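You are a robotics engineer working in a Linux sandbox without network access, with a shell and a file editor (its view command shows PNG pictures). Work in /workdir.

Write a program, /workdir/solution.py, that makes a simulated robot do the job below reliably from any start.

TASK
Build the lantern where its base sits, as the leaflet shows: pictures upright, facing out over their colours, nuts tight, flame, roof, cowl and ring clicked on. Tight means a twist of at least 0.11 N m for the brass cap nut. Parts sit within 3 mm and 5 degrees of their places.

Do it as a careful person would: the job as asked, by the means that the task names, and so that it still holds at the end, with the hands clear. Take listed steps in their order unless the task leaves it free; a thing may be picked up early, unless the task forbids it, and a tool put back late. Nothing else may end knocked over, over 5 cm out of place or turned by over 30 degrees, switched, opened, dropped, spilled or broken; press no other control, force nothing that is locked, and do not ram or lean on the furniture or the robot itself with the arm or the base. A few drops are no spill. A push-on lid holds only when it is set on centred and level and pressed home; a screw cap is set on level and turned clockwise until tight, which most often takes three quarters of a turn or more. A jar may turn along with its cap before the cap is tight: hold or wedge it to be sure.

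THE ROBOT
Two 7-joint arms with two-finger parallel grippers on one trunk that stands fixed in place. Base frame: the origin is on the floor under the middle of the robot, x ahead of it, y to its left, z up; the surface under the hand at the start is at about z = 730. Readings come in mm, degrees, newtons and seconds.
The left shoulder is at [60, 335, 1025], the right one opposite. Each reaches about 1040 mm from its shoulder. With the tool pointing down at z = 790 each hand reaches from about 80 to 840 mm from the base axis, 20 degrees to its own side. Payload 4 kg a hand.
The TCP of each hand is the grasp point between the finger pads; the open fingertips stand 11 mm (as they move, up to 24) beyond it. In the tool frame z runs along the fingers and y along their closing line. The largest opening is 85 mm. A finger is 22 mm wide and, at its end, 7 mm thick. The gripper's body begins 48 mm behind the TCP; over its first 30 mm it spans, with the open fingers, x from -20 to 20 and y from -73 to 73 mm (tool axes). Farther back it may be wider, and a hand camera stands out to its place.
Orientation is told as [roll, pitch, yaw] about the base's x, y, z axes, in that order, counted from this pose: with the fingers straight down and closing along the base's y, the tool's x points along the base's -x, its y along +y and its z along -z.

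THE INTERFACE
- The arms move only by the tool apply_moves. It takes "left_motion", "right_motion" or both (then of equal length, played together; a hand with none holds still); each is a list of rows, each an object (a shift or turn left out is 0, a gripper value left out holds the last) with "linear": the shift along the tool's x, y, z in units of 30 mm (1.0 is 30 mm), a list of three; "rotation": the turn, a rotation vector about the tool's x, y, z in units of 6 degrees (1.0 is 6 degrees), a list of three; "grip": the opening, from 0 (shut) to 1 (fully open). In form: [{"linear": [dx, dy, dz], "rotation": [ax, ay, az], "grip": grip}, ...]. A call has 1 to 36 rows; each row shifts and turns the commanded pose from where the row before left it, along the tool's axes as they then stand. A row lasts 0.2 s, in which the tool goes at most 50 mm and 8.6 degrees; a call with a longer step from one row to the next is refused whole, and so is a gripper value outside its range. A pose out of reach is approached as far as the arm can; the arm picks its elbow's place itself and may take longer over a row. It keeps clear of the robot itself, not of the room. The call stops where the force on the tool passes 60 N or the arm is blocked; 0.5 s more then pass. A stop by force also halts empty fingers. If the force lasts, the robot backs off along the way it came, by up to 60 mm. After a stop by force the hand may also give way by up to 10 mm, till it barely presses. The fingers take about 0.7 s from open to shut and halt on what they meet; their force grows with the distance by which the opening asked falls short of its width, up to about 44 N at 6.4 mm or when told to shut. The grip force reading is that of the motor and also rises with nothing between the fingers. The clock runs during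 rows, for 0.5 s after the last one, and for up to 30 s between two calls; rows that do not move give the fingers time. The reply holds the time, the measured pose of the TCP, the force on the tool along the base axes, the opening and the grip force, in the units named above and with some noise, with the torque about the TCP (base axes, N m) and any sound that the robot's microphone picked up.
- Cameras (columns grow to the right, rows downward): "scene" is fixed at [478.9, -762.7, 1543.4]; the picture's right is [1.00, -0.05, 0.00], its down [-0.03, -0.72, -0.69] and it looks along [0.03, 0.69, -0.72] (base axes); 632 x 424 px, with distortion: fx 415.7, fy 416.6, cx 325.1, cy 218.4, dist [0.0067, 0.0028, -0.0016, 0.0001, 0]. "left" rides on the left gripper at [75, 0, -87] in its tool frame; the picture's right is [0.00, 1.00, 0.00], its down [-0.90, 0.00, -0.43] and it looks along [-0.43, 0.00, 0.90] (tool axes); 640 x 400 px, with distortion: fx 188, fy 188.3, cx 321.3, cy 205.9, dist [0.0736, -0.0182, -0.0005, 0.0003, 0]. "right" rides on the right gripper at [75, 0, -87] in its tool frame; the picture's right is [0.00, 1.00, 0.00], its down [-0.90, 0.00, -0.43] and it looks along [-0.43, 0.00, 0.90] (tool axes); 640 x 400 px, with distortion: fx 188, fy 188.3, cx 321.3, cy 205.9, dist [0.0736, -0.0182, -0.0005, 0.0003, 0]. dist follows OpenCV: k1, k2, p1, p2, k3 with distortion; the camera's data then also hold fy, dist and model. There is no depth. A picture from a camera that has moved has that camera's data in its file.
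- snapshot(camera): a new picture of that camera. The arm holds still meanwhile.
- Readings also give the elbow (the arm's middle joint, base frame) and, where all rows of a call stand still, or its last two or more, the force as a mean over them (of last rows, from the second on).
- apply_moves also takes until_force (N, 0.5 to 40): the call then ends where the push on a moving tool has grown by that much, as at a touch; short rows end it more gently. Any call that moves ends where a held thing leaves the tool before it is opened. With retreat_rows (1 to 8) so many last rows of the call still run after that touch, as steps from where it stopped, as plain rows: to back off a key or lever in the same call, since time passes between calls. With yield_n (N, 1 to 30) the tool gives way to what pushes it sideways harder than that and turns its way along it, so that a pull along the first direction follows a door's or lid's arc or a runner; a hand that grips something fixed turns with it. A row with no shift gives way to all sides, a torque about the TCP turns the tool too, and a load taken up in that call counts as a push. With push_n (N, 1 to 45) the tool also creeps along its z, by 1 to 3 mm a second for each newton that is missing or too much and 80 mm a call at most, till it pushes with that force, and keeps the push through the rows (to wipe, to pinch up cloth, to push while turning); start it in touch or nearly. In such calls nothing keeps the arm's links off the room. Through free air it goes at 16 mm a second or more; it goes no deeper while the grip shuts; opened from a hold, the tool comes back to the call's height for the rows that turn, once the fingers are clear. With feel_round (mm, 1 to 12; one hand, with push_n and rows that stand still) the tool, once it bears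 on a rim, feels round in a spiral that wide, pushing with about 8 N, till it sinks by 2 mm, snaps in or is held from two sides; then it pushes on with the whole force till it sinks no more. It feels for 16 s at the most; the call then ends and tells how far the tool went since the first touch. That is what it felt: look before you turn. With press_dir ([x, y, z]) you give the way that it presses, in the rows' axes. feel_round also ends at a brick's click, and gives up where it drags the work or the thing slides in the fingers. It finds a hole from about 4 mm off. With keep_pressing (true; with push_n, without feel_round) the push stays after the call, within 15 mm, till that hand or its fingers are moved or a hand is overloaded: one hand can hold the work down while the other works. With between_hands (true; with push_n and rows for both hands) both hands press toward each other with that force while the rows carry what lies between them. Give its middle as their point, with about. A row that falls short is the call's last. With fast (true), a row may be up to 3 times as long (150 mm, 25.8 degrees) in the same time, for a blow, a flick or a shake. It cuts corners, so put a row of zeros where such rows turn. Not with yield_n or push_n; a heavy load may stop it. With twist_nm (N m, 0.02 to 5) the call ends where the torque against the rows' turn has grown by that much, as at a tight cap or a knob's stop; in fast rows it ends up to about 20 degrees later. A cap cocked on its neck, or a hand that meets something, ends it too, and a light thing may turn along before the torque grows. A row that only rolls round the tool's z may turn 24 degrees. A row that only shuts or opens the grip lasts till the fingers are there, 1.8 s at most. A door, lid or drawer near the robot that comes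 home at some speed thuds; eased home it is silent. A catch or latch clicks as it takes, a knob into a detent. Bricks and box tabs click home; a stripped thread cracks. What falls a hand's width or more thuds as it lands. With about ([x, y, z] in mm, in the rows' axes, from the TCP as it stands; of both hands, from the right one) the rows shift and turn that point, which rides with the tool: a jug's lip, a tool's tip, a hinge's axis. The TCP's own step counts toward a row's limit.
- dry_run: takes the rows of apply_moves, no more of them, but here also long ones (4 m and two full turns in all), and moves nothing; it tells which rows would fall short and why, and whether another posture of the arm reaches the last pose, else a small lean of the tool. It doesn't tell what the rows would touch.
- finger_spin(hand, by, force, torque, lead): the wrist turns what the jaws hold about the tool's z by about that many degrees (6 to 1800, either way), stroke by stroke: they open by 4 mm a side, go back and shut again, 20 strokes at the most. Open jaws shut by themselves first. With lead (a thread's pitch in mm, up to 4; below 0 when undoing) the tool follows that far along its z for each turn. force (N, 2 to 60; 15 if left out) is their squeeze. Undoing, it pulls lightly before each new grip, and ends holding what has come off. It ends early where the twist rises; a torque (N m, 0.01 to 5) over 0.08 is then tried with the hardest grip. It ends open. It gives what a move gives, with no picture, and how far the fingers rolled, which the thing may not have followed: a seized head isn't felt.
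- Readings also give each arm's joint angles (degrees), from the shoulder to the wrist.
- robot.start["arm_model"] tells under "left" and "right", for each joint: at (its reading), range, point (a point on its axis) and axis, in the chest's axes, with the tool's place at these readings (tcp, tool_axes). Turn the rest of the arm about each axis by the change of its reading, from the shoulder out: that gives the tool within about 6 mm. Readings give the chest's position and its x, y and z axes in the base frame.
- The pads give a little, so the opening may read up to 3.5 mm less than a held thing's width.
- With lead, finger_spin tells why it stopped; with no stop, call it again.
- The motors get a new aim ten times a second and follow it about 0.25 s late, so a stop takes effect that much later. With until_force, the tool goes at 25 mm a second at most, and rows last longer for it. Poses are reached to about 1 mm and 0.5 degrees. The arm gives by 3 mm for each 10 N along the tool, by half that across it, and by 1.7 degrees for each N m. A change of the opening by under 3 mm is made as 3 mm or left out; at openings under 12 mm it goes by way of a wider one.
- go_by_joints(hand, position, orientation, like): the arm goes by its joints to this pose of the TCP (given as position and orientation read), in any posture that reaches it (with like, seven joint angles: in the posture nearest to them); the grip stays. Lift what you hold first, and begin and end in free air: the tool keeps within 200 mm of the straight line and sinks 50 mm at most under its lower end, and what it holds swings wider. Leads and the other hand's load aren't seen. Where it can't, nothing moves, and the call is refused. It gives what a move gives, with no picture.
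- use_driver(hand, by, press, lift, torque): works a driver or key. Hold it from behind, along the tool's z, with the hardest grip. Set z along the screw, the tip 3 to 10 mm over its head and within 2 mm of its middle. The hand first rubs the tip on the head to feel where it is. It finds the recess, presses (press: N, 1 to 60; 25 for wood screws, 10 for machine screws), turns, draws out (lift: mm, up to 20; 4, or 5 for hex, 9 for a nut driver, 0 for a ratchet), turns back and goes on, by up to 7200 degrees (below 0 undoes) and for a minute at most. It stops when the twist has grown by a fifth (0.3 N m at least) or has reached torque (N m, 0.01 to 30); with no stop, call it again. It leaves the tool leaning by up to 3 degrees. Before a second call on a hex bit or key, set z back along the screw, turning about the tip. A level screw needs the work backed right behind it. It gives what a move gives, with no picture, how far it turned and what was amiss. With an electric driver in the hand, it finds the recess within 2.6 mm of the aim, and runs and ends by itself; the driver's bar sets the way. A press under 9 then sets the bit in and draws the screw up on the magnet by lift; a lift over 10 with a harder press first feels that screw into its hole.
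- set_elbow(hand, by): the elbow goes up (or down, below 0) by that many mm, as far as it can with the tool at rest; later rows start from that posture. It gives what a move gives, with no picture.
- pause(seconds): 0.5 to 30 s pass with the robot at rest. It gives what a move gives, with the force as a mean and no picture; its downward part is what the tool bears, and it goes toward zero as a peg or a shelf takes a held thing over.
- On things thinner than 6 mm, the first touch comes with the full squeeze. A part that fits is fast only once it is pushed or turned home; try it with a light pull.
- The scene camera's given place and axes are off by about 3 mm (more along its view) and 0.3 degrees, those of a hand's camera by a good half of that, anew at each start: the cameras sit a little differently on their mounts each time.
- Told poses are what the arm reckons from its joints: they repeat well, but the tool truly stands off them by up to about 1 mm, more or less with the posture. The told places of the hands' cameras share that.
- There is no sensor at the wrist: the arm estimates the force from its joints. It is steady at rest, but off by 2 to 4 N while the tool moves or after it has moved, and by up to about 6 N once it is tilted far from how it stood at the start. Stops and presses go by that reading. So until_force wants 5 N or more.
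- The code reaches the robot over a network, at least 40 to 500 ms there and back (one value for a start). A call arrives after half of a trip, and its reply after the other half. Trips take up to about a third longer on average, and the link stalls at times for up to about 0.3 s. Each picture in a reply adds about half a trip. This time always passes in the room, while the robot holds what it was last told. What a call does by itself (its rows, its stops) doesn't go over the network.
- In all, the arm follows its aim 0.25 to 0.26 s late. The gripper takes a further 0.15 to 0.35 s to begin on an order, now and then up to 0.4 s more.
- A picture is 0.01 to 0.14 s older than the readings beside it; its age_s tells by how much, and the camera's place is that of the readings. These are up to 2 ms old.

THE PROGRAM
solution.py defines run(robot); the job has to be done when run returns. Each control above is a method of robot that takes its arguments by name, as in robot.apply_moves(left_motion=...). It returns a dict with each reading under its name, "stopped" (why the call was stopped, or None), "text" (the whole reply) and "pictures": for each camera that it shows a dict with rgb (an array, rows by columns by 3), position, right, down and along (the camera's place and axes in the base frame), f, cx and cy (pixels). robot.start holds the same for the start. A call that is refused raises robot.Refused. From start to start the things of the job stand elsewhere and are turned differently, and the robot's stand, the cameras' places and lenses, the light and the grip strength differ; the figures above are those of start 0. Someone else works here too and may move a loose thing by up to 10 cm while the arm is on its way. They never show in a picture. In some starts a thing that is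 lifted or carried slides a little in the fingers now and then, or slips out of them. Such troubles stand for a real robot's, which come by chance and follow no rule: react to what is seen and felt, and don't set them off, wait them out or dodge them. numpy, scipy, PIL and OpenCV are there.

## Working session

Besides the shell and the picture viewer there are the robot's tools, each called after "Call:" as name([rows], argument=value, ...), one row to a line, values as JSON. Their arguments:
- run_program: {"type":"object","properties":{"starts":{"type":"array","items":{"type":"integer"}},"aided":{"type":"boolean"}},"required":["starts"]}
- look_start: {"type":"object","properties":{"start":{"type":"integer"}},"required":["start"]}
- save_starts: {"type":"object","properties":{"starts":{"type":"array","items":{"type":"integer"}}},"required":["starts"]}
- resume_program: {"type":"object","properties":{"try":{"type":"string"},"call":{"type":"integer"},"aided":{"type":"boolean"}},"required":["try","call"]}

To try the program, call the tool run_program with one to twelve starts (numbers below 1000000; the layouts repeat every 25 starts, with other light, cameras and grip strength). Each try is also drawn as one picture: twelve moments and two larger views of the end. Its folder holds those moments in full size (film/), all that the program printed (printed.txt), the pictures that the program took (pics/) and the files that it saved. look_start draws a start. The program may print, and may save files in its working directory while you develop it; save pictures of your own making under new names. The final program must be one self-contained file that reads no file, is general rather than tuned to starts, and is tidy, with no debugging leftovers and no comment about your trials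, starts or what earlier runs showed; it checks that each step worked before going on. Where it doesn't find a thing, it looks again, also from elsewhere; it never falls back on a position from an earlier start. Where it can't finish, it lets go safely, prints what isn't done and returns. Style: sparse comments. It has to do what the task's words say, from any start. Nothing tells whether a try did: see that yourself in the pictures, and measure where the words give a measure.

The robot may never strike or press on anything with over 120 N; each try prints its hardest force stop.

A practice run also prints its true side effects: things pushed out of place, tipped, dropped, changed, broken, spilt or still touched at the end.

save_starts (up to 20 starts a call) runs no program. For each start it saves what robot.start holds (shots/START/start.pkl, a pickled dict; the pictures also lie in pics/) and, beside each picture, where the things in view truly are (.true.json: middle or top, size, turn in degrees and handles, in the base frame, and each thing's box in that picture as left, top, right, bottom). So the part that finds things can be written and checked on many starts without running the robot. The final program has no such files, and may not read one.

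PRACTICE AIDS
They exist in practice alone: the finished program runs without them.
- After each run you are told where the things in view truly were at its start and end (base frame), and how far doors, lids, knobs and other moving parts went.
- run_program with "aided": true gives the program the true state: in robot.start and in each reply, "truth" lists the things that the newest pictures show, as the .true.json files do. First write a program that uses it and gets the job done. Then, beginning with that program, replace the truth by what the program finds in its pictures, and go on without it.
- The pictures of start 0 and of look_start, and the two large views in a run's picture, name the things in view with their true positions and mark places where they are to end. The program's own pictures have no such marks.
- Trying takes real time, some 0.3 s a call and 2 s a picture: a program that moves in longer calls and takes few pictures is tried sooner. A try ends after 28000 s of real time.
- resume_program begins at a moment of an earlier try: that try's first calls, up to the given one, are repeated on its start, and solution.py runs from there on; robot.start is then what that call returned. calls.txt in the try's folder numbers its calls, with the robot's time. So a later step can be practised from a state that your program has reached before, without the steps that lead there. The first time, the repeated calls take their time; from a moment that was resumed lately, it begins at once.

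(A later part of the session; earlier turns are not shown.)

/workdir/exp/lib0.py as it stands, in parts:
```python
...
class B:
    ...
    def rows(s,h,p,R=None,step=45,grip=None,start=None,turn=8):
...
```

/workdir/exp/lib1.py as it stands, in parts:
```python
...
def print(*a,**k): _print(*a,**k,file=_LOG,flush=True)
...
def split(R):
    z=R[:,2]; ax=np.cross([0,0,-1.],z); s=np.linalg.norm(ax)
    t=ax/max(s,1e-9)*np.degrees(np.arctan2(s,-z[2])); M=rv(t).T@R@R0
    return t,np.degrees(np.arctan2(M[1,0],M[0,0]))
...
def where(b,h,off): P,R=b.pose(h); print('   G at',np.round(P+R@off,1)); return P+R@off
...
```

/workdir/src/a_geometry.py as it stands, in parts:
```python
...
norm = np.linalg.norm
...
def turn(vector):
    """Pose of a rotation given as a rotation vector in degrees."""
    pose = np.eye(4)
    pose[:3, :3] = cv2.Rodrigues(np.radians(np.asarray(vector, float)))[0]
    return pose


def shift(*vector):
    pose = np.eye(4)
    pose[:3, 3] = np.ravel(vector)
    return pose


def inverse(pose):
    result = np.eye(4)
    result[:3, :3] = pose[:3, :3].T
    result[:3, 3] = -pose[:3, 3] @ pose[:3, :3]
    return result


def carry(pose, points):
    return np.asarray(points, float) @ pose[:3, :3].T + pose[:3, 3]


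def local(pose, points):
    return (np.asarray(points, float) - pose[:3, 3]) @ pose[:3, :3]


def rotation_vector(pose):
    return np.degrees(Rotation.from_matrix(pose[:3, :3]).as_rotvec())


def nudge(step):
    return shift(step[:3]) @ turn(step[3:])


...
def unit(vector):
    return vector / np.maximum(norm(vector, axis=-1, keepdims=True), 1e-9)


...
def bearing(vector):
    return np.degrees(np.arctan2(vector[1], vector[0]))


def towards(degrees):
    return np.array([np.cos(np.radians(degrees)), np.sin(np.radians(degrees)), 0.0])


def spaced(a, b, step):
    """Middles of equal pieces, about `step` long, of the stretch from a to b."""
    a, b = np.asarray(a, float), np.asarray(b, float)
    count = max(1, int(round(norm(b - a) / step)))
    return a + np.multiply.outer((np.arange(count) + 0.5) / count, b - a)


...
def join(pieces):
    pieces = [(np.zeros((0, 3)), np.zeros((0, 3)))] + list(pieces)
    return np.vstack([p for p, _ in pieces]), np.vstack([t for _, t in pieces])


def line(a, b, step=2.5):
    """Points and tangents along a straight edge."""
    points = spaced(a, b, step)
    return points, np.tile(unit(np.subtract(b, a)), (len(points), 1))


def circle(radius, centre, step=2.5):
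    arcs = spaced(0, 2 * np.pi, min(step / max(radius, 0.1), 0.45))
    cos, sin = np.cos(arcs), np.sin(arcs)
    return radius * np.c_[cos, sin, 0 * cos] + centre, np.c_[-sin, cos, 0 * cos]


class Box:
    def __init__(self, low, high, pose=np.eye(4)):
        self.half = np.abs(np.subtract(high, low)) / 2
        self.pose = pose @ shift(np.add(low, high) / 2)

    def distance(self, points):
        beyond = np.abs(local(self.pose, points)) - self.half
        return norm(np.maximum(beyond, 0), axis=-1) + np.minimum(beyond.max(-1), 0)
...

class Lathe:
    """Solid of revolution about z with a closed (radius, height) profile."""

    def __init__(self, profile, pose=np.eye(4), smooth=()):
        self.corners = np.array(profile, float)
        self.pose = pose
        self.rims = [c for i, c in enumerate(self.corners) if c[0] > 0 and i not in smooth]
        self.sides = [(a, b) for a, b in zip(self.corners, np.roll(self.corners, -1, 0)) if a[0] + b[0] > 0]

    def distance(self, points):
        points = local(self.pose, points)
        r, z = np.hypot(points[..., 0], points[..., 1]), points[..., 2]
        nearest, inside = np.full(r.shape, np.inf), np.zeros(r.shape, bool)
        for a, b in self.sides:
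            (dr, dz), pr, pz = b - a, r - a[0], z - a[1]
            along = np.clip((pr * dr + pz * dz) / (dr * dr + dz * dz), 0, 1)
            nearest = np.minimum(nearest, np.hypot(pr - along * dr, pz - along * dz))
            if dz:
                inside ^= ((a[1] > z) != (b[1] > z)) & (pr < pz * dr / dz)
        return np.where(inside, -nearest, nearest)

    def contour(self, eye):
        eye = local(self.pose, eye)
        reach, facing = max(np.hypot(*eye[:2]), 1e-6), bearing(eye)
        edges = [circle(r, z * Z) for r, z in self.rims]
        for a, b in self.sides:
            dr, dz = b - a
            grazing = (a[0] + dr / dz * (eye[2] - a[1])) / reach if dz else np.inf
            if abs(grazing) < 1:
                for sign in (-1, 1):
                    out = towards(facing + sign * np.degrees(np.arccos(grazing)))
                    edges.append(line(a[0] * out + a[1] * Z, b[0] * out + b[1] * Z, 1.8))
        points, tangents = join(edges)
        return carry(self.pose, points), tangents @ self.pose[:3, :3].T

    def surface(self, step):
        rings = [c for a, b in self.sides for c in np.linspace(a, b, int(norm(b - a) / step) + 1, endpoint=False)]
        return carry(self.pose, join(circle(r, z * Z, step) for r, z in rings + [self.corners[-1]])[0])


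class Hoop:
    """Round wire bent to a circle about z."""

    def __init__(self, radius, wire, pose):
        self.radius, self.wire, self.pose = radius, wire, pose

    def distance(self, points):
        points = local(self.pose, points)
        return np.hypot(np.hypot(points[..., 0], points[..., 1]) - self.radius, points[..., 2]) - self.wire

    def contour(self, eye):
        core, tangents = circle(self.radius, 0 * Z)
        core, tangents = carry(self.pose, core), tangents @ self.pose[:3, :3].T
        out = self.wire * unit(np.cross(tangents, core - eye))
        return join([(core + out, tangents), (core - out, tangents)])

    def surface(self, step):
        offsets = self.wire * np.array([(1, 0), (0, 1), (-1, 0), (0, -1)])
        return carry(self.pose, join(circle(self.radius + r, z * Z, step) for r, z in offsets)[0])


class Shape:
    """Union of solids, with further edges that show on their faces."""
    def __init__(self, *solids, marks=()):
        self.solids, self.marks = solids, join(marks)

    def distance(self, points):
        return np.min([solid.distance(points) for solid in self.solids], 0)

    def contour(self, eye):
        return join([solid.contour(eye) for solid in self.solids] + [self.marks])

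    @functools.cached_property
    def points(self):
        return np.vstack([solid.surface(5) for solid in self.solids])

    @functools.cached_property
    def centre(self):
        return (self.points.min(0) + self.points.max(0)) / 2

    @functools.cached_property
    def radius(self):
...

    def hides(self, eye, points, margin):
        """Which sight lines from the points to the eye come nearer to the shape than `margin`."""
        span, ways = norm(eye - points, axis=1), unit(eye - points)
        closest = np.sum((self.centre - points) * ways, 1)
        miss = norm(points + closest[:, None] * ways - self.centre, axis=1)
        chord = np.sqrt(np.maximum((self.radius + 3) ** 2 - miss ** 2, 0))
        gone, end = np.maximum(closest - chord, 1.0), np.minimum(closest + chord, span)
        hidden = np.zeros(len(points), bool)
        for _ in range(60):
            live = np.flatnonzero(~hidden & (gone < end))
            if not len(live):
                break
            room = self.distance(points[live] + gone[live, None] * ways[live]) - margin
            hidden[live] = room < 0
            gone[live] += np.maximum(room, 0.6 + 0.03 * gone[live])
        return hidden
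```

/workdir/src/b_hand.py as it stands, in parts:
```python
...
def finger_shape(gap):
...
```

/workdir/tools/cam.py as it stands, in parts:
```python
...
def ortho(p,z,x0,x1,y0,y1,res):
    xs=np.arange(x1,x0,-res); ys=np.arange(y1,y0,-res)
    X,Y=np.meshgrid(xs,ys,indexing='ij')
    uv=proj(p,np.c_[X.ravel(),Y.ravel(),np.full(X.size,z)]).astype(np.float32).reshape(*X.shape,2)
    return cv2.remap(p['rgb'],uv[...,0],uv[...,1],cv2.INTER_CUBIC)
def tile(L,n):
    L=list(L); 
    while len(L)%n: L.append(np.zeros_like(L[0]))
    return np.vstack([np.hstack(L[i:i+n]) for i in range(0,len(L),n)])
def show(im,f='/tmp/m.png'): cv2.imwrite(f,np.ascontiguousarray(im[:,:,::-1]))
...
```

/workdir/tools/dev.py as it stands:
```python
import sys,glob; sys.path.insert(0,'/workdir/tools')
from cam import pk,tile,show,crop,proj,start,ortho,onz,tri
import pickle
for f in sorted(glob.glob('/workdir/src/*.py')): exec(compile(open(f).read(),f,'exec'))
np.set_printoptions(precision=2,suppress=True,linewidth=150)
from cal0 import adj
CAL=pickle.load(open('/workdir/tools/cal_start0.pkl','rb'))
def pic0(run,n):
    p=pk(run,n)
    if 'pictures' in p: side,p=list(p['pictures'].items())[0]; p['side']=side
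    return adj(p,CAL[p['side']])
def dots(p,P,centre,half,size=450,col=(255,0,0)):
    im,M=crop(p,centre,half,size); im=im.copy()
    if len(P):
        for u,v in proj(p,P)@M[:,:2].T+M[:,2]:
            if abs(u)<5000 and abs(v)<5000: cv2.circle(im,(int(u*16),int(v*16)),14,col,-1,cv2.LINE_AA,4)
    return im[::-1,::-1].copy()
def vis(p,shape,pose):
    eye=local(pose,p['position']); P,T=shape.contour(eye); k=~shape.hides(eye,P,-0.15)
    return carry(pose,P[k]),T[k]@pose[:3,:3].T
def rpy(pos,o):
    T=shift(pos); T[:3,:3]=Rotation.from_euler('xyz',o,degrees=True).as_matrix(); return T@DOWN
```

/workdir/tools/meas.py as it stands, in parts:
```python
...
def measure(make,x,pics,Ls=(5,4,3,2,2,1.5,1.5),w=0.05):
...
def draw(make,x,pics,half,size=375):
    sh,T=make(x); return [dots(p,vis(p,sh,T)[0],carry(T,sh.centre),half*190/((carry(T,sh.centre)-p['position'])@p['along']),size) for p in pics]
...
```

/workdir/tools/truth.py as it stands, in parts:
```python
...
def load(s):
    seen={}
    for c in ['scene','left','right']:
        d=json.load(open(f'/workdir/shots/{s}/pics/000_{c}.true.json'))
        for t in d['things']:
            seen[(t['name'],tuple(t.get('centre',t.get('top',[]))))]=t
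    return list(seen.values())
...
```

View /workdir/runs/011_start0/film.png

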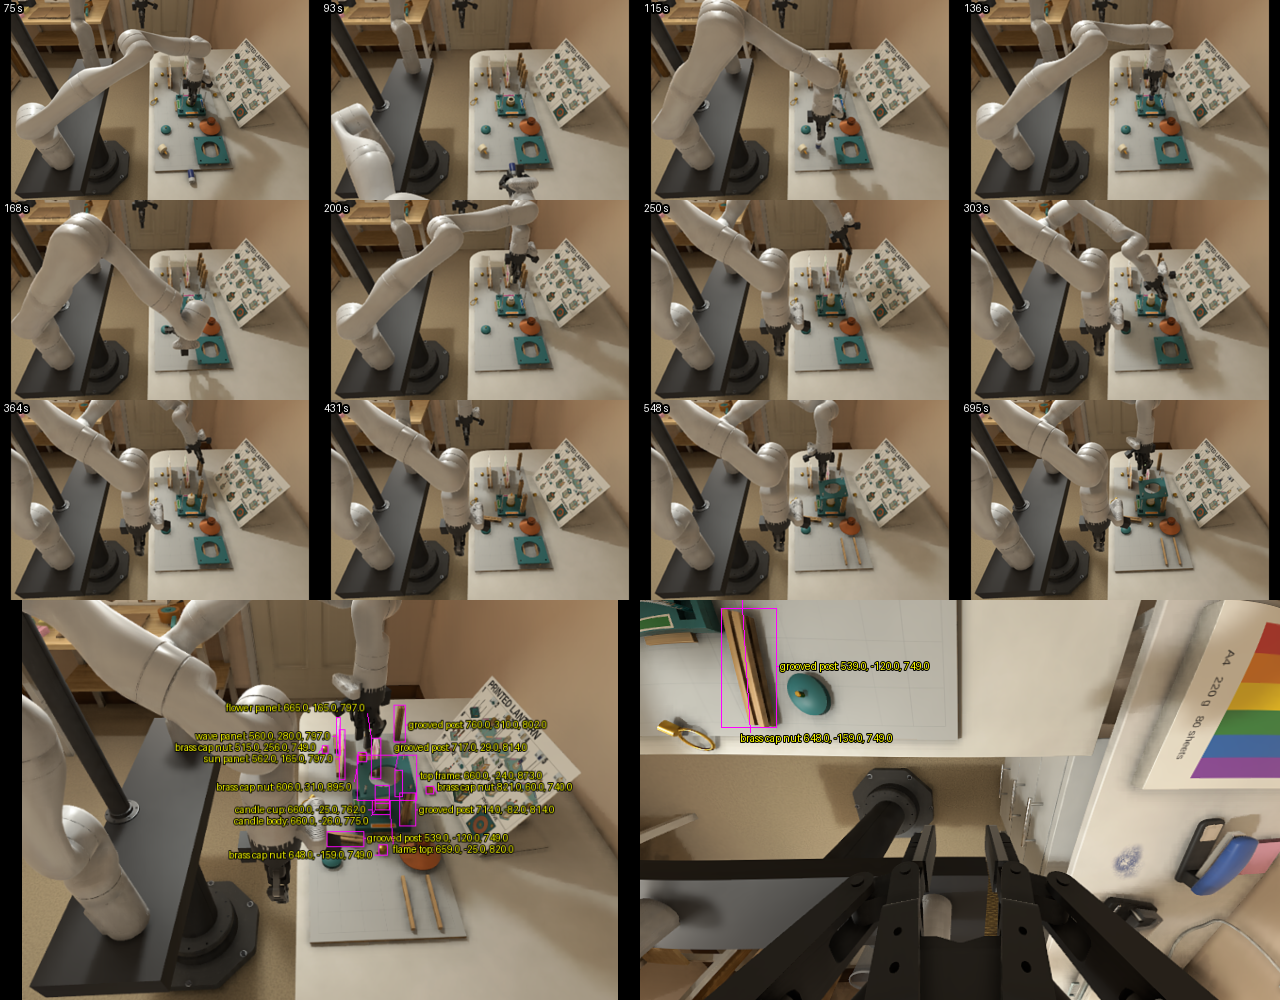

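```bash
cd /workdir
cat > /tmp/v.py <<'E'
import sys; sys.path.insert(0,'/workdir/tools')
from dev import *
p=pickle.load(open('/workdir/runs/010_start1/cr0.pkl','rb'))
print({k:v for k,v in p.items() if k not in('rgb','truth')})
def grid(im,x1,y1,res):
    im=im.copy()
    for x in range(400,900,20):
        r=int((x1-x)/res)
        if 0<=r<im.shape[0]: im[r,::4]=(255,255,0); cv2.putText(im,str(x),(2,r),0,0.35,(255,0,0))
    for y in range(-600,400,20):
        c=int((y1-y)/res)
        if 0<=c<im.shape[1]: im[::4,c]=(255,255,0); cv2.putText(im,str(y),(c,10),0,0.35,(255,0,0))
    return im
L=[grid(ortho(pic0(6,'racks'),757,510,720,100,350,0.5),720,350,0.5),grid(ortho(pic0(6,'cal_r0'),749,555,765,-150,100,0.5),765,100,0.5),grid(ortho(pic0(6,'postT'),745,620,830,100,350,0.5),830,350,0.5)]
a=tile(L,3); b=np.hstack([pic0(5,'panel1')['rgb'][::-1,::-1][:,70:570],pic0(5,'post2')['rgb'][::-1,::-1][:,70:570],pic0(6,'rodsB')['rgb'][::-1,::-1][:,70:570]])
show(np.vstack([a,b]))
E
python3 /tmp/v.py
```

```text
{'position': array([ 650.7, -136.5, 1023.3]), 'right': array([ 0., -1., -0.]), 'down': array([-0.9 , -0.  ,  0.43]), 'along': array([-0.43,  0.  , -0.9 ]), 'f': 188.0, 'cx': 321.3, 'cy': 205.9, 'fy': 188.3, 'dist': array([ 0.07, -0.02, -0.  ,  0.  ,  0.  ]), 'model': 'radial', 'age_s': 0.02, 'tool': (array([ 576.1, -135.6,  936.5]), array([[ 1.  ,  0.  ,  0.  ],
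       [ 0.  , -1.  ,  0.01],
       [ 0.  , -0.01, -1.  ]])), 'gap': 85.2, 'side': 'right'}
```

View /tmp/m.png

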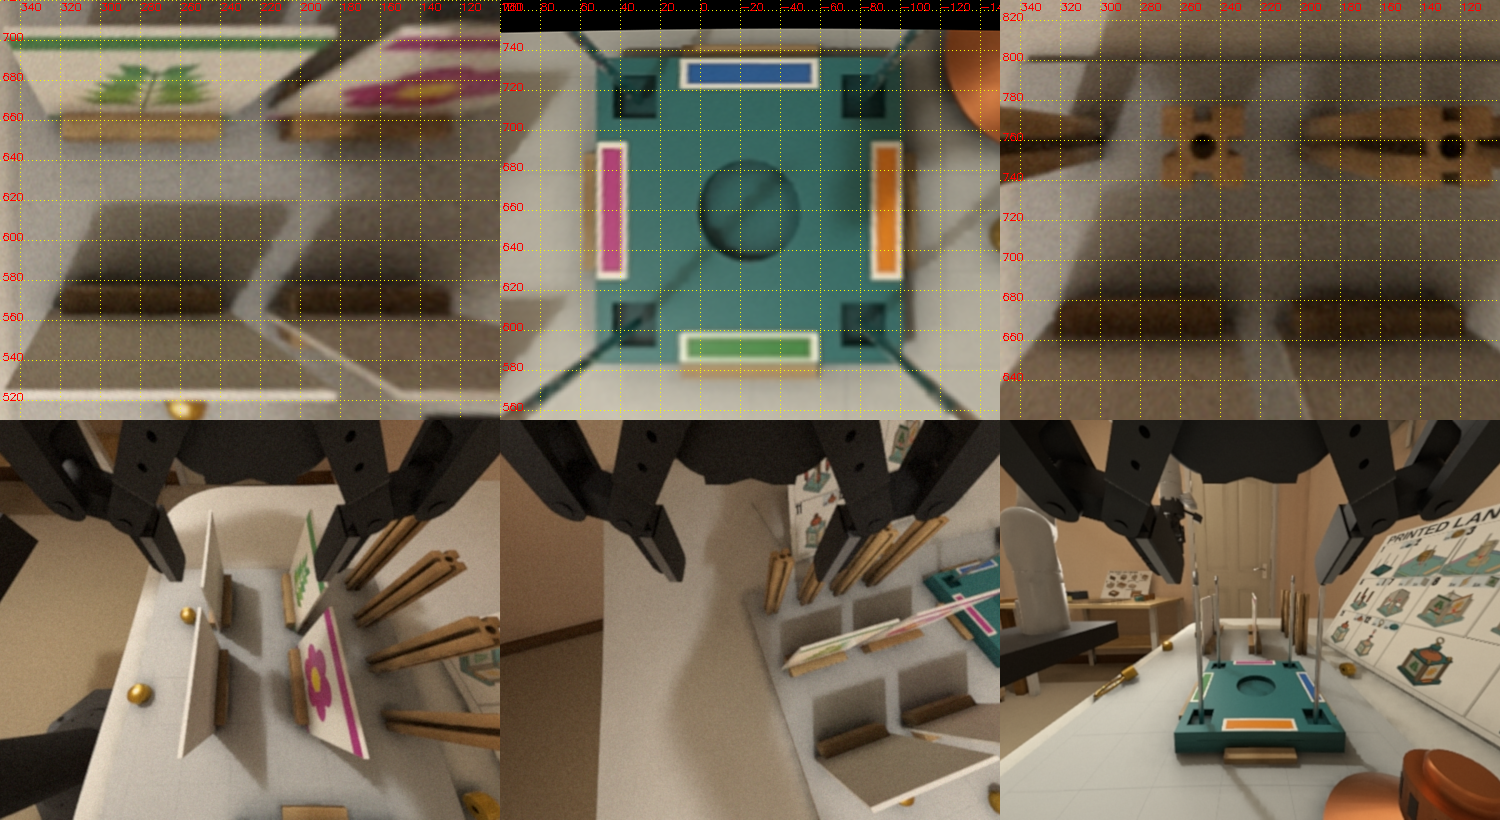

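```bash
cd /workdir && cat > /tmp/v.py <<'E'
import sys; sys.path.insert(0,'/workdir/tools')
from meas import *
board=lambda x:(Shape(Box((x[0],x[2],738.9),(x[1],x[3],739))),np.eye(4))
pics=[pic0(6,n) for n in('postT','cupT','batT','cal_r1','cal_l1','cal_r0','cal_l0','nutL','frameA','cal_l2')]+[pic0(5,'post2'),pic0(4,'ring')]
x=measure(board,[457,800,-398,338],pics); L=[dots(p,vis(p,*board(x))[0],p['position']+100*p['along'],250,375) for p in (pics[0],pics[1],pics[4],pics[-2])]
rack=lambda x:(Shape(*[Box((a-x[0],b-x[1],739),(a+x[0],b+x[1],x[2])) for a in(560,665) for b in (165,280)],*[Box((a-1.5,b-48,739),(a+1.5,b+48,855)) for a in(560,665) for b in (165,280)],marks=[line((a-1.6,b-46,z),(a-1.6,b+46,z)) for a in(560,665) for b in (165,280) for z in x[3:5]]),np.eye(4))
pics=[pic0(5,'panel1'),pic0(5,'panel2'),pic0(6,'racks'),pic0(5,'post2')]
x=measure(rack,[14,37,755,840,850],pics,(3,3,2,2,1.5)); L+=draw(rack,x,pics,130)
show(tile(L,4))
E
python3 /tmp/v.py
```

```text
[ 459.38  799.8  -396.76  343.64] res 0.47
[ 13.73  39.23 756.73 843.8  848.77] res 0.52
```

View /tmp/m.png

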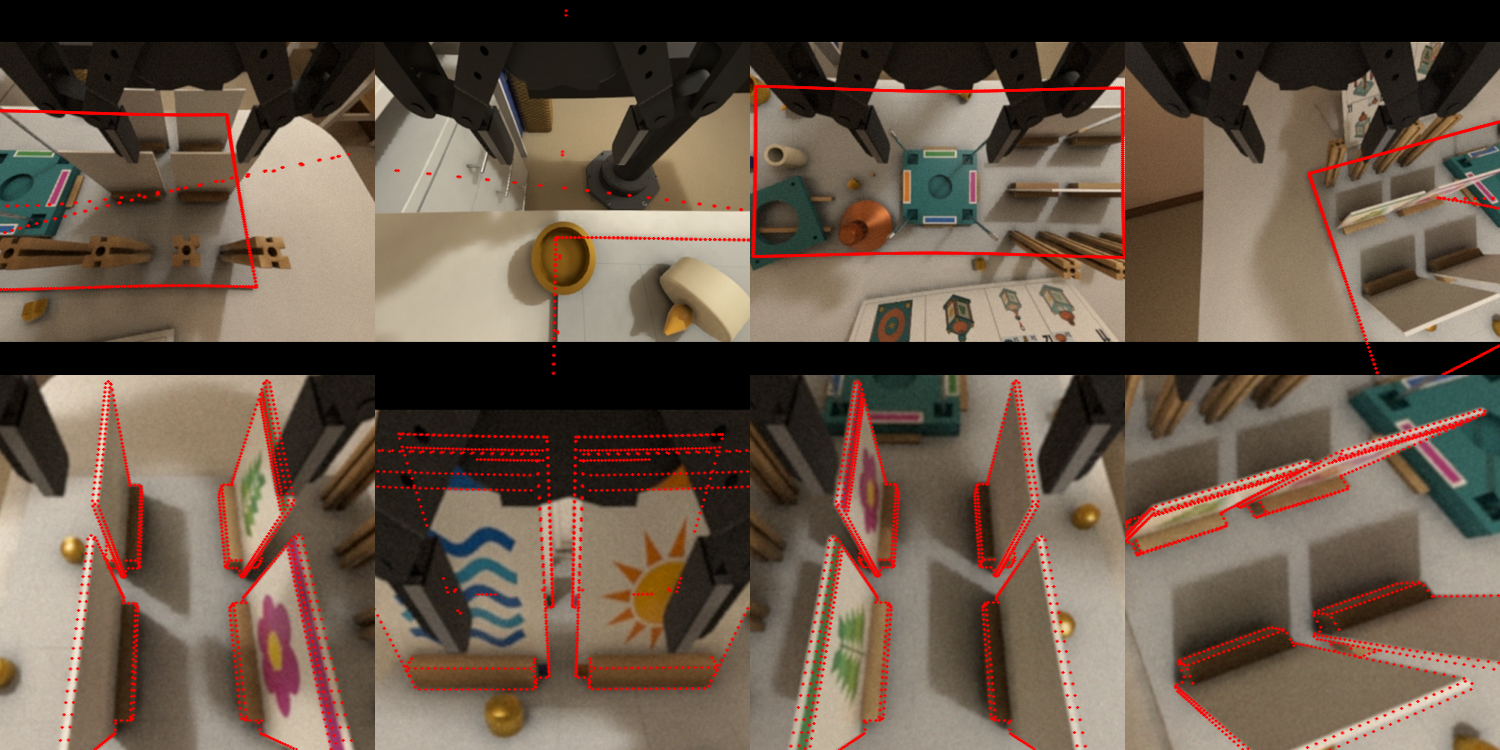

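```bash
cd /workdir && cat > /tmp/v.py <<'E'
import sys; sys.path.insert(0,'/workdir/tools')
from meas import *
roof=lambda x:(Shape(Lathe([(0,0),(x[2],0),(x[2],x[3]),(x[4],x[3]),(x[4],x[5]),(x[6],x[7]),(x[6],x[8]),(x[9],x[8]),(x[9],x[10]),(0,x[10])])),shift(x[0],x[1],739))
pics=[pic0(6,n) for n in('roofT','roofS','roofA')]+[pic0(4,'roof')]
x=measure(roof,[740,-175,41.5,8,52,10,19,40,60,12,68],pics,(3,2,2,1.5)); L=draw(roof,x,pics,65,300)
nut=lambda x:(Shape(Lathe([(0,0),(x[2],0),(x[2],x[3]),(8.3,x[4]),(4.5,x[5]),(0,x[6])],smooth=(3,4))),shift(x[0],x[1],739))
pics=[pic0(6,'nutL'),pic0(5,'nut'),pic0(5,'panel1')]
x=measure(nut,[473,157,10.4,13,16,18.5,19.5],pics,(3,2,2,1.5)); L+=draw(nut,x,pics[:2],18,300)
L+=[dots(p,[],(473,157,749),18*190/((np.array([473,157,749])-p['position'])@p['along']),300) for p in pics[:2]]
fl=lambda x:(Shape(Lathe([(13.3,0),(19,0),(19,x[3]),(x[4],x[3]),(x[4],x[5]),(x[6],x[7]),(0,47),(0,17),(13.3,17)],smooth=(4,5))),shift(x[0],x[1],758)@turn((x[2]+90)*Z)@turn(90*X))
pics=[pic0(6,'flameT'),pic0(4,'flame'),pic0(6,'cupT'),pic0(6,'cupS')]
x=measure(fl,[486.5,-290.4,-56.6,23,3,26,5.7,32],pics,(3,2,2,1.5)); L+=draw(fl,x,pics,35,300)
show(tile(L,4))
E
python3 /tmp/v.py
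```

```text
[ 739.87 -174.61   41.5     7.26   52.06    9.87   18.98   39.29   61.09   12.12   68.41] res 0.19
[473.33 156.84  10.32  12.52  17.32  18.5   19.5 ] res 0.36
[ 486.46 -290.4   -55.98   23.47    3.37   26.75    5.59   31.5 ] res 0.46
```

View /tmp/m.png

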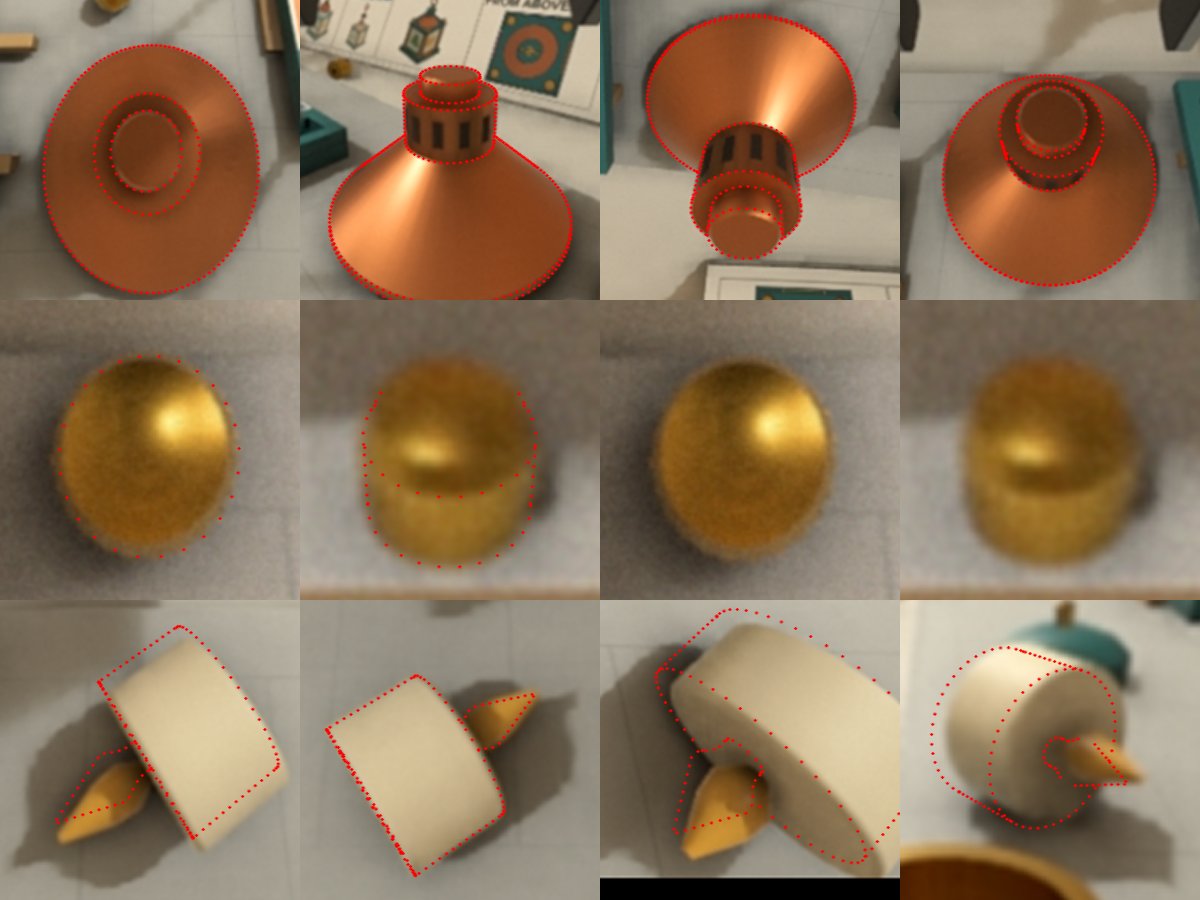

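```bash
cd /workdir && python3 - <<'E'
import re
s=open('src/a_geometry.py').read()
s=s.replace('''        self.pose = pose @ shift(np.add(low, high) / 2)

''','''        self.pose = pose @ shift(np.add(low, high) / 2)
        self.hulls = [carry(self.pose, list(itertools.product(*zip(-self.half, self.half))))]

''')
a=s.index('class Lathe:'); b=s.index('class Hoop:')
s=s[:a]+'''class Lathe:
    """Solid of revolution about z with a closed, counter-clockwise (radius, height) profile."""

    def __init__(self, profile, pose=np.eye(4), smooth=()):
        self.corners, self.pose, self.smooth = np.array(profile, float), pose, smooth
        self.sides = [(a, b) for a, b in zip(self.corners, np.roll(self.corners, -1, 0)) if a[0] + b[0] > 0]
        self.hulls = [carry(pose, join(circle(r, z * Z, 6) for r, z in side)[0])
                      for side in self.sides if side[1][1] > side[0][1]]

    def distance(self, points):
        points = local(self.pose, points)
        r, z = np.hypot(points[..., 0], points[..., 1]), points[..., 2]
        nearest, inside = np.full(r.shape, np.inf), np.zeros(r.shape, bool)
        for a, b in self.sides:
            (dr, dz), pr, pz = b - a, r - a[0], z - a[1]
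            along = np.clip((pr * dr + pz * dz) / (dr * dr + dz * dz), 0, 1)
            nearest = np.minimum(nearest, np.hypot(pr - along * dr, pz - along * dz))
            if dz:
                inside ^= ((a[1] > z) != (b[1] > z)) & (pr < pz * dr / dz)
        return np.where(inside, -nearest, nearest)

    def contour(self, eye):
        eye = local(self.pose, eye)
        reach, facing = max(np.hypot(*eye[:2]), 1e-6), bearing(eye)
        slopes = np.roll(self.corners, -1, 0) - self.corners
        edges = []
        for i, (r, z) in enumerate(self.corners):
            if r:
                points, tangents = circle(r, z * Z, 2)
                out = points[:, :2] @ eye[:2] / r - r
                before, after = (dz * out > dr * (eye[2] - z) for dr, dz in slopes[[i - 1, i]])
                shows = before ^ after if i in self.smooth else before | after
                edges.append((points[shows], tangents[shows]))
        for a, b in self.sides:
            dr, dz = b - a
            grazing = (a[0] + dr / dz * (eye[2] - a[1])) / reach if dz else np.inf
            if abs(grazing) < 1:
                for sign in (-1, 1):
                    out = towards(facing + sign * np.degrees(np.arccos(grazing)))
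                    edges.append(line(a[0] * out + a[1] * Z, b[0] * out + b[1] * Z, 1.8))
        points, tangents = join(edges)
        return carry(self.pose, points), tangents @ self.pose[:3, :3].T

    def surface(self, step):
        rings = [c for a, b in self.sides for c in np.linspace(a, b, int(norm(b - a) / step) + 1, endpoint=False)]
        return carry(self.pose, join(circle(r, z * Z, step) for r, z in rings + [self.corners[-1]])[0])


class Plate(Box):
    """Box with a round hole along z."""

    def __init__(self, low, high, hole):
        super().__init__(low, high)
        self.hole = hole

    def distance(self, points):
        return np.maximum(super().distance(points), self.hole - norm(local(self.pose, points)[..., :2], axis=-1))

    def rims(self, step):
        return [circle(self.hole, self.pose[:3, 3] + side * self.half[2] * Z, step) for side in (-1, 1)]

    def contour(self, eye):
        return join([super().contour(eye)] + self.rims(4))

    def surface(self, step):
        points = super().surface(step)
        return np.vstack([points[self.distance(points) < 0.01], join(self.rims(step))[0]])


'''+s[b:]
s=s.replace('''        self.radius, self.wire, self.pose = radius, wire, pose
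''','''        self.radius, self.wire, self.pose = radius, wire, pose
        cuts = [carry(pose, [(radius + wire * r) * towards(a) + wire * z * Z for r, z, _ in circle(1, 0 * Z)[0][::2]])
                for a in range(0, 361, 15)]
        self.hulls = [np.vstack(pair) for pair in zip(cuts, cuts[1:])]
''')
s=s.replace('''        offsets = self.wire * np.array([(1, 0), (0, 1), (-1, 0), (0, -1)])
        return carry(self.pose, join(circle(self.radius + r, z * Z, step) for r, z in offsets)[0])
''','''        return np.vstack([hull[:len(hull) // 2] for hull in self.hulls])
''')
s=s.replace('''        self.solids, self.marks = solids, join(marks)
''','''        self.solids, self.marks = solids, join(marks)
        self.hulls = [hull for solid in solids for hull in solid.hulls]
        self.corners = np.vstack(self.hulls)
        self.centre = (self.corners.min(0) + self.corners.max(0)) / 2
        self.radius = norm(self.corners - self.centre, axis=1).max()
''')
a=s.index('    @functools.cached_property\n    def centre'); b=s.index('    def hides')
s=s[:a]+s[b:]
s=s.replace('''    arcs = spaced(0, 2 * np.pi, min(step / max(radius, 0.1), 0.45))
''','''    arcs = np.linspace(0, 2 * np.pi, 4 * max(3, int(np.pi * radius / step / 2)), endpoint=False)
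''')
open('src/a_geometry.py','w').write(s)
E
cat > src/c_parts.py <<'E'


# ---------------------------------------------------------------- the kit
# Places are told from the middle of the base's top, with x towards the blue mark.

QUARTERS = [turn(90 * k * Z) for k in range(4)]
TABLE, BOARD = -29.0, -20.0
BOARD_LOW, BOARD_HIGH = np.array([-200.0, -370.0]), np.array([140.0, 370.0])
ROD, ROD_TOP = 55.0, 136.0


def fourfold(edges):
    points, tangents = join(edges)
    return [(carry(quarter, points), carry(quarter, tangents)) for quarter in QUARTERS]


def outline(corners, step):
    return [line(a, b, step) for a, b in zip(corners, corners[1:])]


def cylinder(radius, low, high, x=0, y=0):
    return Lathe([(0, low), (radius, low), (radius, high), (0, high)], shift(x, y, 0))


class Kind(Shape):
    """A sort of part: its colour, its width across y along a span of z, and how often it repeats about z."""

    def __init__(self, *solids, colour, width, span, folds=24, marks=()):
        super().__init__(*solids, marks=marks)
        self.colour, self.width, self.span, self.folds = colour, width, span, folds


CUP = Kind(Lathe([(0, 0), (24, 0), (24, 23), (19.5, 23), (19.5, 4), (0, 4)]),
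           colour='brass', width=48, span=(0, 23))
BODY = Kind(Lathe([(0, 0), (19, 0), (19, 40), (13.3, 40), (13.3, 4), (0, 4)]),
            colour='cream', width=38, span=(0, 40))
BATTERY = Kind(cylinder(13, 0, 34.5), cylinder(13, 34.5, 48.5), cylinder(4, 48, 50),
               colour='blue', width=26, span=(0, 48.5))
FLAME = Kind(Lathe([(13.3, 0), (19, 0), (19, 23), (0, 23), (0, 17), (13.3, 17)]),
             Lathe([(0, 22), (3.2, 22), (3.2, 26), (5.7, 32), (0.6, 47), (0, 47)], smooth=(2, 3, 4)),
             colour='cream', width=38, span=(0, 23))
POST = Kind(Box((-10, -10, 0), (10, 10, 126)), colour='wood', width=20, span=(0, 126), folds=4,
            marks=[circle(3.1, 126 * Z)] + fourfold(
                outline([(10, 2.3, 126), (6, 2.3, 126), (6, -2.3, 126), (10, -2.3, 126)], 2)
                + [line((10, y, 0), (10, y, 126), 6) for y in (-2.3, 2.3)]))
PANEL = Kind(Box((-48, -1.5, 0), (48, 1.5, 116)), colour='cream', width=3, span=(0, 116), folds=1)
FRAME = Kind(Plate((-68, -68, 0), (68, 68, 8), 42), colour='teal', width=26, span=(0, 8), folds=4,
             marks=fourfold([circle(3.5, (ROD, ROD, 8))]))
NUT = Kind(Lathe([(2.7, 0), (10.4, 0), (10.4, 12.7), (8.3, 16.3), (4.5, 18.7), (0, 19.5), (0, 11), (2.7, 11)],
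                 smooth=(3, 4)), colour='brass', width=20.8, span=(0, 12.7))
ROOF = Kind(Lathe([(0, 0), (41.5, 0), (41.5, 7.5), (52, 7.5), (52, 10), (19, 39.5), (19, 61), (12, 61), (12, 68.5),
                   (0, 68.5)]), colour='copper', width=38, span=(40, 61))
COWL = Kind(Lathe([(12.3, 0), (25, 0), (25, 10), (19.4, 15.5), (9, 19.5), (0, 20), (0, 8), (12.3, 8)], smooth=(3, 4)),
            cylinder(3.2, 19, 28), colour='teal', width=50, span=(0, 10))
RING = Kind(Lathe([(3.4, 0), (8.5, 0), (8.5, 17), (0, 17), (0, 9), (3.4, 9)]),
            Hoop(18.5, 2.3, shift(35 * Z) @ turn(90 * X)), colour='brass', width=17, span=(0, 17), folds=2)

BASE = Shape(Box((-74, -74, BOARD), (74, 74, -8)), Plate((-74, -74, -12), (74, 74, 0), 24.5))
BASE_BORDERS = join(fourfold([line((59.9, -28, 0.65), (59.9, 28, 0.65), 4)]
                             + [line((63, y, 0.65), (69, y, 0.65), 2) for y in (-31.55, 31.55)]))
BASE_EDGES = join(fourfold([line((74, 38 * s, 0), (74, 70 * s, 0), 4) for s in (-1, 1)]))
JIG = ([BASE, Shape(cylinder(3, BOARD, BOARD + 9, -35, -135))]
       + [Shape(cylinder(2.5, -8, ROD_TOP, x, y)) for x in (-ROD, ROD) for y in (-ROD, ROD)]
       + [Shape(Box((74, -30, BOARD), (83, 30, -8), quarter)) for quarter in QUARTERS]
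       + [Shape(Box((x - 6, -370, BOARD), (x + 6, -200, -8))) for x in (30, 80)])
SLOTS = [(x, y) for x in (-100, 5) for y in (190, 305)]
JIG += [Shape(*(Box((x + 2.5 * s, y - 40, BOARD), (x + 14 * s, y + 40, -2)) for s in (-1, 1))) for x, y in SLOTS]


class Thing:
    def __init__(self, shape, pose=None, name='', seat=None):
        self.shape, self.pose, self.name, self.seat = shape, pose, name, seat
        self.fitted = False

    @property
    def centre(self):
        return carry(self.pose, self.shape.centre)

    def hides(self, eye, points, margin):
        return self.shape.hides(local(self.pose, eye), local(self.pose, points), margin)
E
cat > src/d_view.py <<'E'


# ---------------------------------------------------------------- pictures

class View:
    """A picture and the place of its camera; a hand's calibration applies to all its pictures."""

    def __init__(self, picture, arm=None):
        self.rgb, self.arm = picture['rgb'].astype(np.float32), arm
        self.focal = np.array([picture['f'], picture.get('fy', picture['f'])])
        self.middle = np.array([picture['cx'], picture['cy']])
        self.distortion = picture.get('dist', np.zeros(5))
        self.told = shift(picture['position'])
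        self.told[:3, :3] = np.transpose([picture['right'], picture['down'], picture['along']])
        self.free = np.ones(self.rgb.shape[:2], np.float32)
        if arm:
            self.free -= self.silhouette([Thing(finger_shape(round(arm.gap)), arm.pose)], 4)

    @property
    def pose(self):
        return shift(self.arm.bias) @ self.told @ self.arm.mount if self.arm else self.told

    @property
    def eye(self):
        return self.pose[:3, 3]

    def project(self, points, pose=None):
        points = local(self.pose if pose is None else pose, points)
        x, y = np.moveaxis(points[..., :2] / np.maximum(points[..., 2:], 1.0), -1, 0)
        k1, k2, p1, p2, k3 = self.distortion
        r = np.minimum(x * x + y * y, 3.6)
        scale = 1 + r * (k1 + r * (k2 + r * k3)) + 2 * (p1 * np.clip(y, -2, 2) + p2 * np.clip(x, -2, 2))
        return np.stack([x * scale + p2 * r, y * scale + p1 * r], -1) * self.focal + self.middle

    def scale(self, point):
        """Pixels to a millimetre at a point."""
        return self.focal[0] / max(local(self.pose, point)[2], 30)

    def shows(self, points):
        return sample(self.free, self.project(points)) > 0.99

    def silhouette(self, things, grow):
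        hulls = [self.project(carry(thing.pose, hull)) for thing in things for hull in thing.shape.hulls]
        return cv2.dilate(fill(hulls, self.rgb.shape[:2]), np.ones((2 * grow + 1,) * 2, np.uint8))


def sample(image, pixels, method=cv2.INTER_LINEAR):
    grid = np.clip(pixels, -9, 9999).astype(np.float32).reshape(len(pixels), -1, 2)
    return cv2.remap(image, grid, None, method).reshape(pixels.shape[:-1] + image.shape[2:])


def fill(hulls, size):
    mask = np.zeros(size, np.float32)
    for hull in hulls:
        corners = np.round(np.clip(hull, -9999, 9999) * 8).astype(np.int32)
        cv2.fillConvexPoly(mask, cv2.convexHull(corners), 1.0, shift=3)
    return mask


def plane(low, high, step, height):
    """Grid of points on a level plane, with x along its rows."""
    x, y = np.meshgrid(*(np.arange(a, b + step / 2, step) for a, b in zip(low, high)))
    return np.stack([x, y, np.full(x.shape, float(height))], -1)


# ---------------------------------------------------------------- fitting edges

def steps(profiles):
    return norm(ndimage.gaussian_filter1d(profiles, 1.5, axis=1, order=1), axis=2) * 2


def ridges(profiles):
    return -ndimage.gaussian_filter1d(profiles.min(2), 2, axis=1, order=2) * 4


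def search(view, pixels, tangents, reach, response):
    """Offset across each edge point to the likeliest edge within reach, and that edge's strength."""
    normals = tangents[:, ::-1] * (-1, 1)
    offsets = np.arange(-np.ceil(reach) - 3, np.ceil(reach) + 3.1, 0.5)
    across = pixels[:, None] + offsets[:, None] * normals[:, None]
    strength = response(sum(sample(view.rgb, across + k * tangents[:, None], cv2.INTER_CUBIC) for k in (-1, 0, 1)) / 3)
    left, here, right = strength[:, :-2], strength[:, 1:-1], strength[:, 2:]
    found = offsets[1:-1] + 0.25 * (left - right) / np.minimum(left - 2 * here + right, -1e-6)
    peaks = np.where((here >= left) & (here > right) & (here > 2.5) & (np.abs(found) <= reach), here, 0)
    best = np.arange(len(pixels)), np.argmax(np.sqrt(peaks) / (1 + (found / reach) ** 2), axis=1)
    return normals, np.where(peaks[best] > 0, found[best], 0), peaks[best]


def solve_edges(tracks, spread, reaches, trust):
    """Parameters that lay the tracked edges on those pictured, and how well the pictures bear them out.

    A track holds a view, points, tangents, a response, the pixels to a millimetre
    and a function from the parameters and points to pixels.
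    """
    values, prior = np.zeros(len(spread)), np.diag(np.square(1 / np.asarray(spread, float)))
    support = [0.0]
    for reach in reaches:
        hessian, gradient, support = prior.copy(), -prior @ values, []
        for view, points, tangents, response, scale, project in tracks:
            pixels, span = project(values, points), max(1.5, reach * scale)
            along = unit(project(values, points + 0.1 * tangents) - pixels)
            normals, misses, strengths = search(view, pixels, along, span, response)
            slopes = np.transpose([np.sum((project(values + step, points) - pixels) * normals, 1) / 0.01
                                   for step in 0.01 * np.eye(len(values))])
            clear = strengths / (strengths + 4)
            weights = clear / (1 + (3.5 * misses / span) ** 2) * trust / max(len(points), 40)
            hessian += slopes.T @ (slopes * weights[:, None])
            gradient += slopes.T @ (misses * weights)
            support += list(clear / (1 + (misses / max(0.6, 0.4 * scale)) ** 2))
        values += np.linalg.solve(hessian, gradient)
    return values, np.sum(support) / (len(support) + 10)


def visible_edges(view, shape, pose, others=(), keep=None):
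    eye = local(pose, view.eye)
    points, tangents = shape.contour(eye)
    shown = view.shows(carry(pose, points)) & (shape.distance(points) > -0.2)
    if keep:
        shown &= keep(points)
    shown[shown] = ~shape.hides(eye, points[shown], -0.15)
    for other in others:
        shown[shown] = ~other.hides(view.eye, carry(pose, points[shown]), 0.3)
    return points[shown], tangents[shown]


def fit(shape, pose, views, spread, reach=3.0, frame=None, others=(), keep=None):
    """Refines a pose by the shape's edges; `spread` is its doubt along and about the axes of `frame`."""
    frame = shift(carry(pose, shape.centre)) if frame is None else frame
    start = inverse(frame) @ pose

    def moved(values):
        return frame @ nudge(values) @ start

    tracks = []
    for view in views:
        points, tangents = visible_edges(view, shape, pose, others, keep)
        if len(points) > 5:
            tracks.append((view, points, tangents, steps, view.scale(carry(pose, points.mean(0))),
                           lambda values, points, view=view: view.project(carry(moved(values), points))))
    values, support = solve_edges(tracks, spread, np.geomspace(reach, 0.8, 7), 100)
    return moved(values), support


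def calibrate(views, site):
    """Mount error of a hand's camera and the base's pose as that hand finds it."""
    def placed(values):
        return shift(values[6:9]) @ site @ turn(values[9] * Z)

    tracks = []
    for view, ((points, tangents), response) in itertools.product(views, [(BASE_BORDERS, ridges), (BASE_EDGES, steps)]):
        shown = view.shows(carry(site, points))
        if shown.any():
            tracks.append((view, points[shown], tangents[shown], response, view.scale(site[:3, 3]),
                           lambda values, points, view=view:
                           view.project(carry(placed(values), points), view.told @ nudge(values[:6]))))
    values, support = solve_edges(tracks, [2, 2, 3, 0.3, 0.3, 0.3, 9, 9, 9, 5], [9, 8, 7, 6, 5, 4, 3, 2, 1, 1, 1], 400)
    return nudge(values[:6]), placed(values), support
E
cat >> tools/dev.py <<'E'
class FakeArm:
    def __init__(s): s.bias=np.zeros(3); s.mount=np.eye(4)
Y0={1:-100,23:-100,7:-50,8:-50,2:50,4:50,5:50,9:50,19:100,22:100}
SURV=[1,2,4,5,6,8,9,10,12,19,22,23]
def mkview(p,arms):
    if p['side']=='scene': v=View(p)
    else:
        a=arms[p['side']]; a.pose=shift(p['tool'][0]+a.bias); a.pose[:3,:3]=p['tool'][1]; a.gap=p['gap']; v=View(p,a)
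    v.truth=p.get('truth'); return v
def survey(s):
    arms={'left':FakeArm(),'right':FakeArm()}; V={}
    for f in sorted(glob.glob(f'/workdir/runs/01[02]_start{s}/*.pkl')): V[f.split('/')[-1][:-4]]=mkview(pickle.load(open(f,'rb')),arms)
    return arms,V
def vdots(v,P,centre,half,size=300,col=(255,0,0),im=None):
    u=v.project(np.array(centre,float)); s=size/(2*half*v.scale(centre)); M=np.array([[s,0,size/2-s*u[0]],[0,s,size/2-s*u[1]]])
    im=cv2.warpAffine(np.clip(v.rgb if im is None else im,0,255).astype(np.uint8),M,(size,size),flags=cv2.INTER_CUBIC)
    if len(P):
        for a,b in v.project(P)@M[:,:2].T+M[:,2]:
            if abs(a)<5000 and abs(b)<5000: cv2.circle(im,(int(a*16),int(b*16)),13,col,-1,cv2.LINE_AA,4)
    return im[::-1,::-1].copy()
def vdraw(v,shape,pose,size=300,half=None,**k):
    return vdots(v,carry(pose,visible_edges(v,shape,pose,**k)[0]),carry(pose,shape.centre),half or shape.radius*1.5,size)
E
cat > /tmp/v.py <<'E'
import sys,time; sys.path.insert(0,'/workdir/tools')
from dev import *
for s in SURV:
    arms,V=survey(s); out=[]
    for side in('left','right'):
        t=time.time(); m,site,sup=calibrate([v for n,v in V.items() if n[:2]=='c'+side[0]],shift(662,-27+Y0.get(s,0),759))
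        print(s,side[0],m[:3,3],rotation_vector(m),site[:3,3]-(660,-25+Y0.get(s,0),759),rotation_vector(site)[2].round(2),round(sup,2),round(time.time()-t,1))
E
python3 /tmp/v.py
```

```text
1 l [-1.31  1.   -0.81] [-0.06 -0.08 -0.25] [ 0.63  0.06 -0.56] 0.0 0.77 0.1
1 r [0.21 0.6  3.08] [ 0.12 -0.14 -0.08] [ 0.23 -0.51 -0.89] -0.09 0.71 0.1
2 l [-0.86  1.42 -1.26] [-0.12 -0.06  0.07] [-0.63 -0.22 -0.42] 0.13 0.82 0.1
2 r [-2.47  0.9  -1.12] [ 0.13 -0.04 -0.01] [-0.07  0.02  0.06] -0.02 0.76 0.1
4 l [ 2.41 -0.8  -0.52] [-0.   -0.29  1.27] [ 1.39  0.46 -1.41] -1.04 0.57 0.1
4 r [-1.14  0.87 -0.74] [ 0.2  -0.11  0.04] [-1.    1.19 -0.5 ] -0.1 0.72 0.1
5 l [ 1.29 -0.23 -4.19] [-0.03  0.28 -0.1 ] [ 0.78 -0.35 -1.97] 0.13 0.81 0.1
5 r [-2.18 -1.    0.49] [ 0.08 -0.12 -0.17] [ 0.5   0.64 -0.26] -0.03 0.75 0.1
6 l [-1.31 -1.97 -1.33] [-0.13  0.08 -0.24] [ 0.22 -0.47 -0.84] 0.1 0.77 0.1
6 r [-1.44  0.34  2.54] [ 0.02 -0.18 -0.05] [-0.19  0.12 -0.38] -0.02 0.71 0.1
8 l [ 0.34  1.8  -1.2 ] [-0.17 -0.01 -0.25] [-0.64  1.16 -1.78] 0.16 0.71 0.1
8 r [-4.63  1.78  0.57] [0.19 0.19 0.06] [-1.09 -0.28 -0.37] -0.09 0.77 0.1
9 l [0.7  1.85 0.31] [ 0.07 -0.09 -0.02] [ 0.43 -0.34 -0.71] -0.03 0.79 0.1
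9 r [0.07 1.87 1.6 ] [ 0.22  0.07 -0.02] [ 0.19  0.03 -0.09] 0.09 0.73 0.1
10 l [2.05 1.8  2.06] [-0.09 -0.11 -0.22] [-0.06 -0.58 -0.58] 0.12 0.78 0.1
10 r [ 0.13  0.05 -1.88] [-0.12  0.03 -0.07] [ 0.02 -0.35 -0.03] 0.04 0.76 0.1
12 l [ 0.64 -0.55  0.06] [0.09 0.04 0.1 ] [ 0.39 -0.22 -1.79] 0.06 0.77 0.1
12 r [-3.19  0.46  1.26] [-0.02  0.1  -0.1 ] [ 0.38  0.09 -0.13] 0.2 0.64 0.1
19 l [ 0.7   1.02 -0.98] [-0.08  0.14  0.11] [ 0.17  0.08 -0.74] -0.03 0.8 0.1
19 r [-2.27  0.31 -1.26] [-0.   -0.01 -0.03] [ 0.36 -0.7  -0.33] 0.03 0.69 0.1
22 l [-2.09 -0.59 -3.13] [-0.08  0.12 -0.14] [-1.21 -0.4  -1.59] 0.22 0.77 0.1
22 r [-0.92 -1.5  -1.26] [ 0.08  0.14 -0.11] [-0.53  0.47 -0.06] 0.05 0.75 0.1
23 l [ 1.52  1.83 -3.16] [-0.05  0.22 -0.06] [-0.02  0.22 -0.67] 0.03 0.75 0.1
23 r [-1.33 -0.13  1.39] [-0.15  0.07  0.14] [-0.69 -0.27 -0.03] -0.02 0.74 0.1
```

```bash
cd /workdir && cat > /tmp/v.py <<'E'
import sys,time; sys.path.insert(0,'/workdir/tools')
from dev import *
L=[]
for s,side,n in [(2,'right','cr2'),(9,'left','cl0')]:
    arms,V=survey(s)
    m,site,sup=calibrate([v for k,v in V.items() if k[:2]=='c'+side[0]],shift(660,-25+Y0.get(s,0),759)); arms[side].mount=m
    v=V[n]; p=pickle.load(open(f'/workdir/runs/010_start{s}/{n}.pkl','rb')); T=shift(p['tool'][0]); T[:3,:3]=p['tool'][1]
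    print(inverse(T)@v.told)
    sh=Shape(*[finger_shape(85).solids[i] for i in (2,8)]); eye=local(T,v.eye); P,_=sh.contour(eye); P=P[~sh.hides(eye,P,-0.15)]
    im=vdots(v,carry(T,P),carry(T,(0,0,-25)),90,800,im=255*(v.rgb/255)**0.55); L.append(im[100:650])
show(np.hstack(L))
E
python3 /tmp/v.py
```

```text
[[  0.    -0.9   -0.43  75.22]
 [  1.     0.     0.     0.85]
 [ -0.    -0.43   0.9  -87.24]
 [  0.     0.     0.     1.  ]]
[[  0.    -0.9   -0.43  75.33]
 [  1.     0.     0.    -0.35]
 [ -0.    -0.43   0.9  -86.74]
 [  0.     0.     0.     1.  ]]
```

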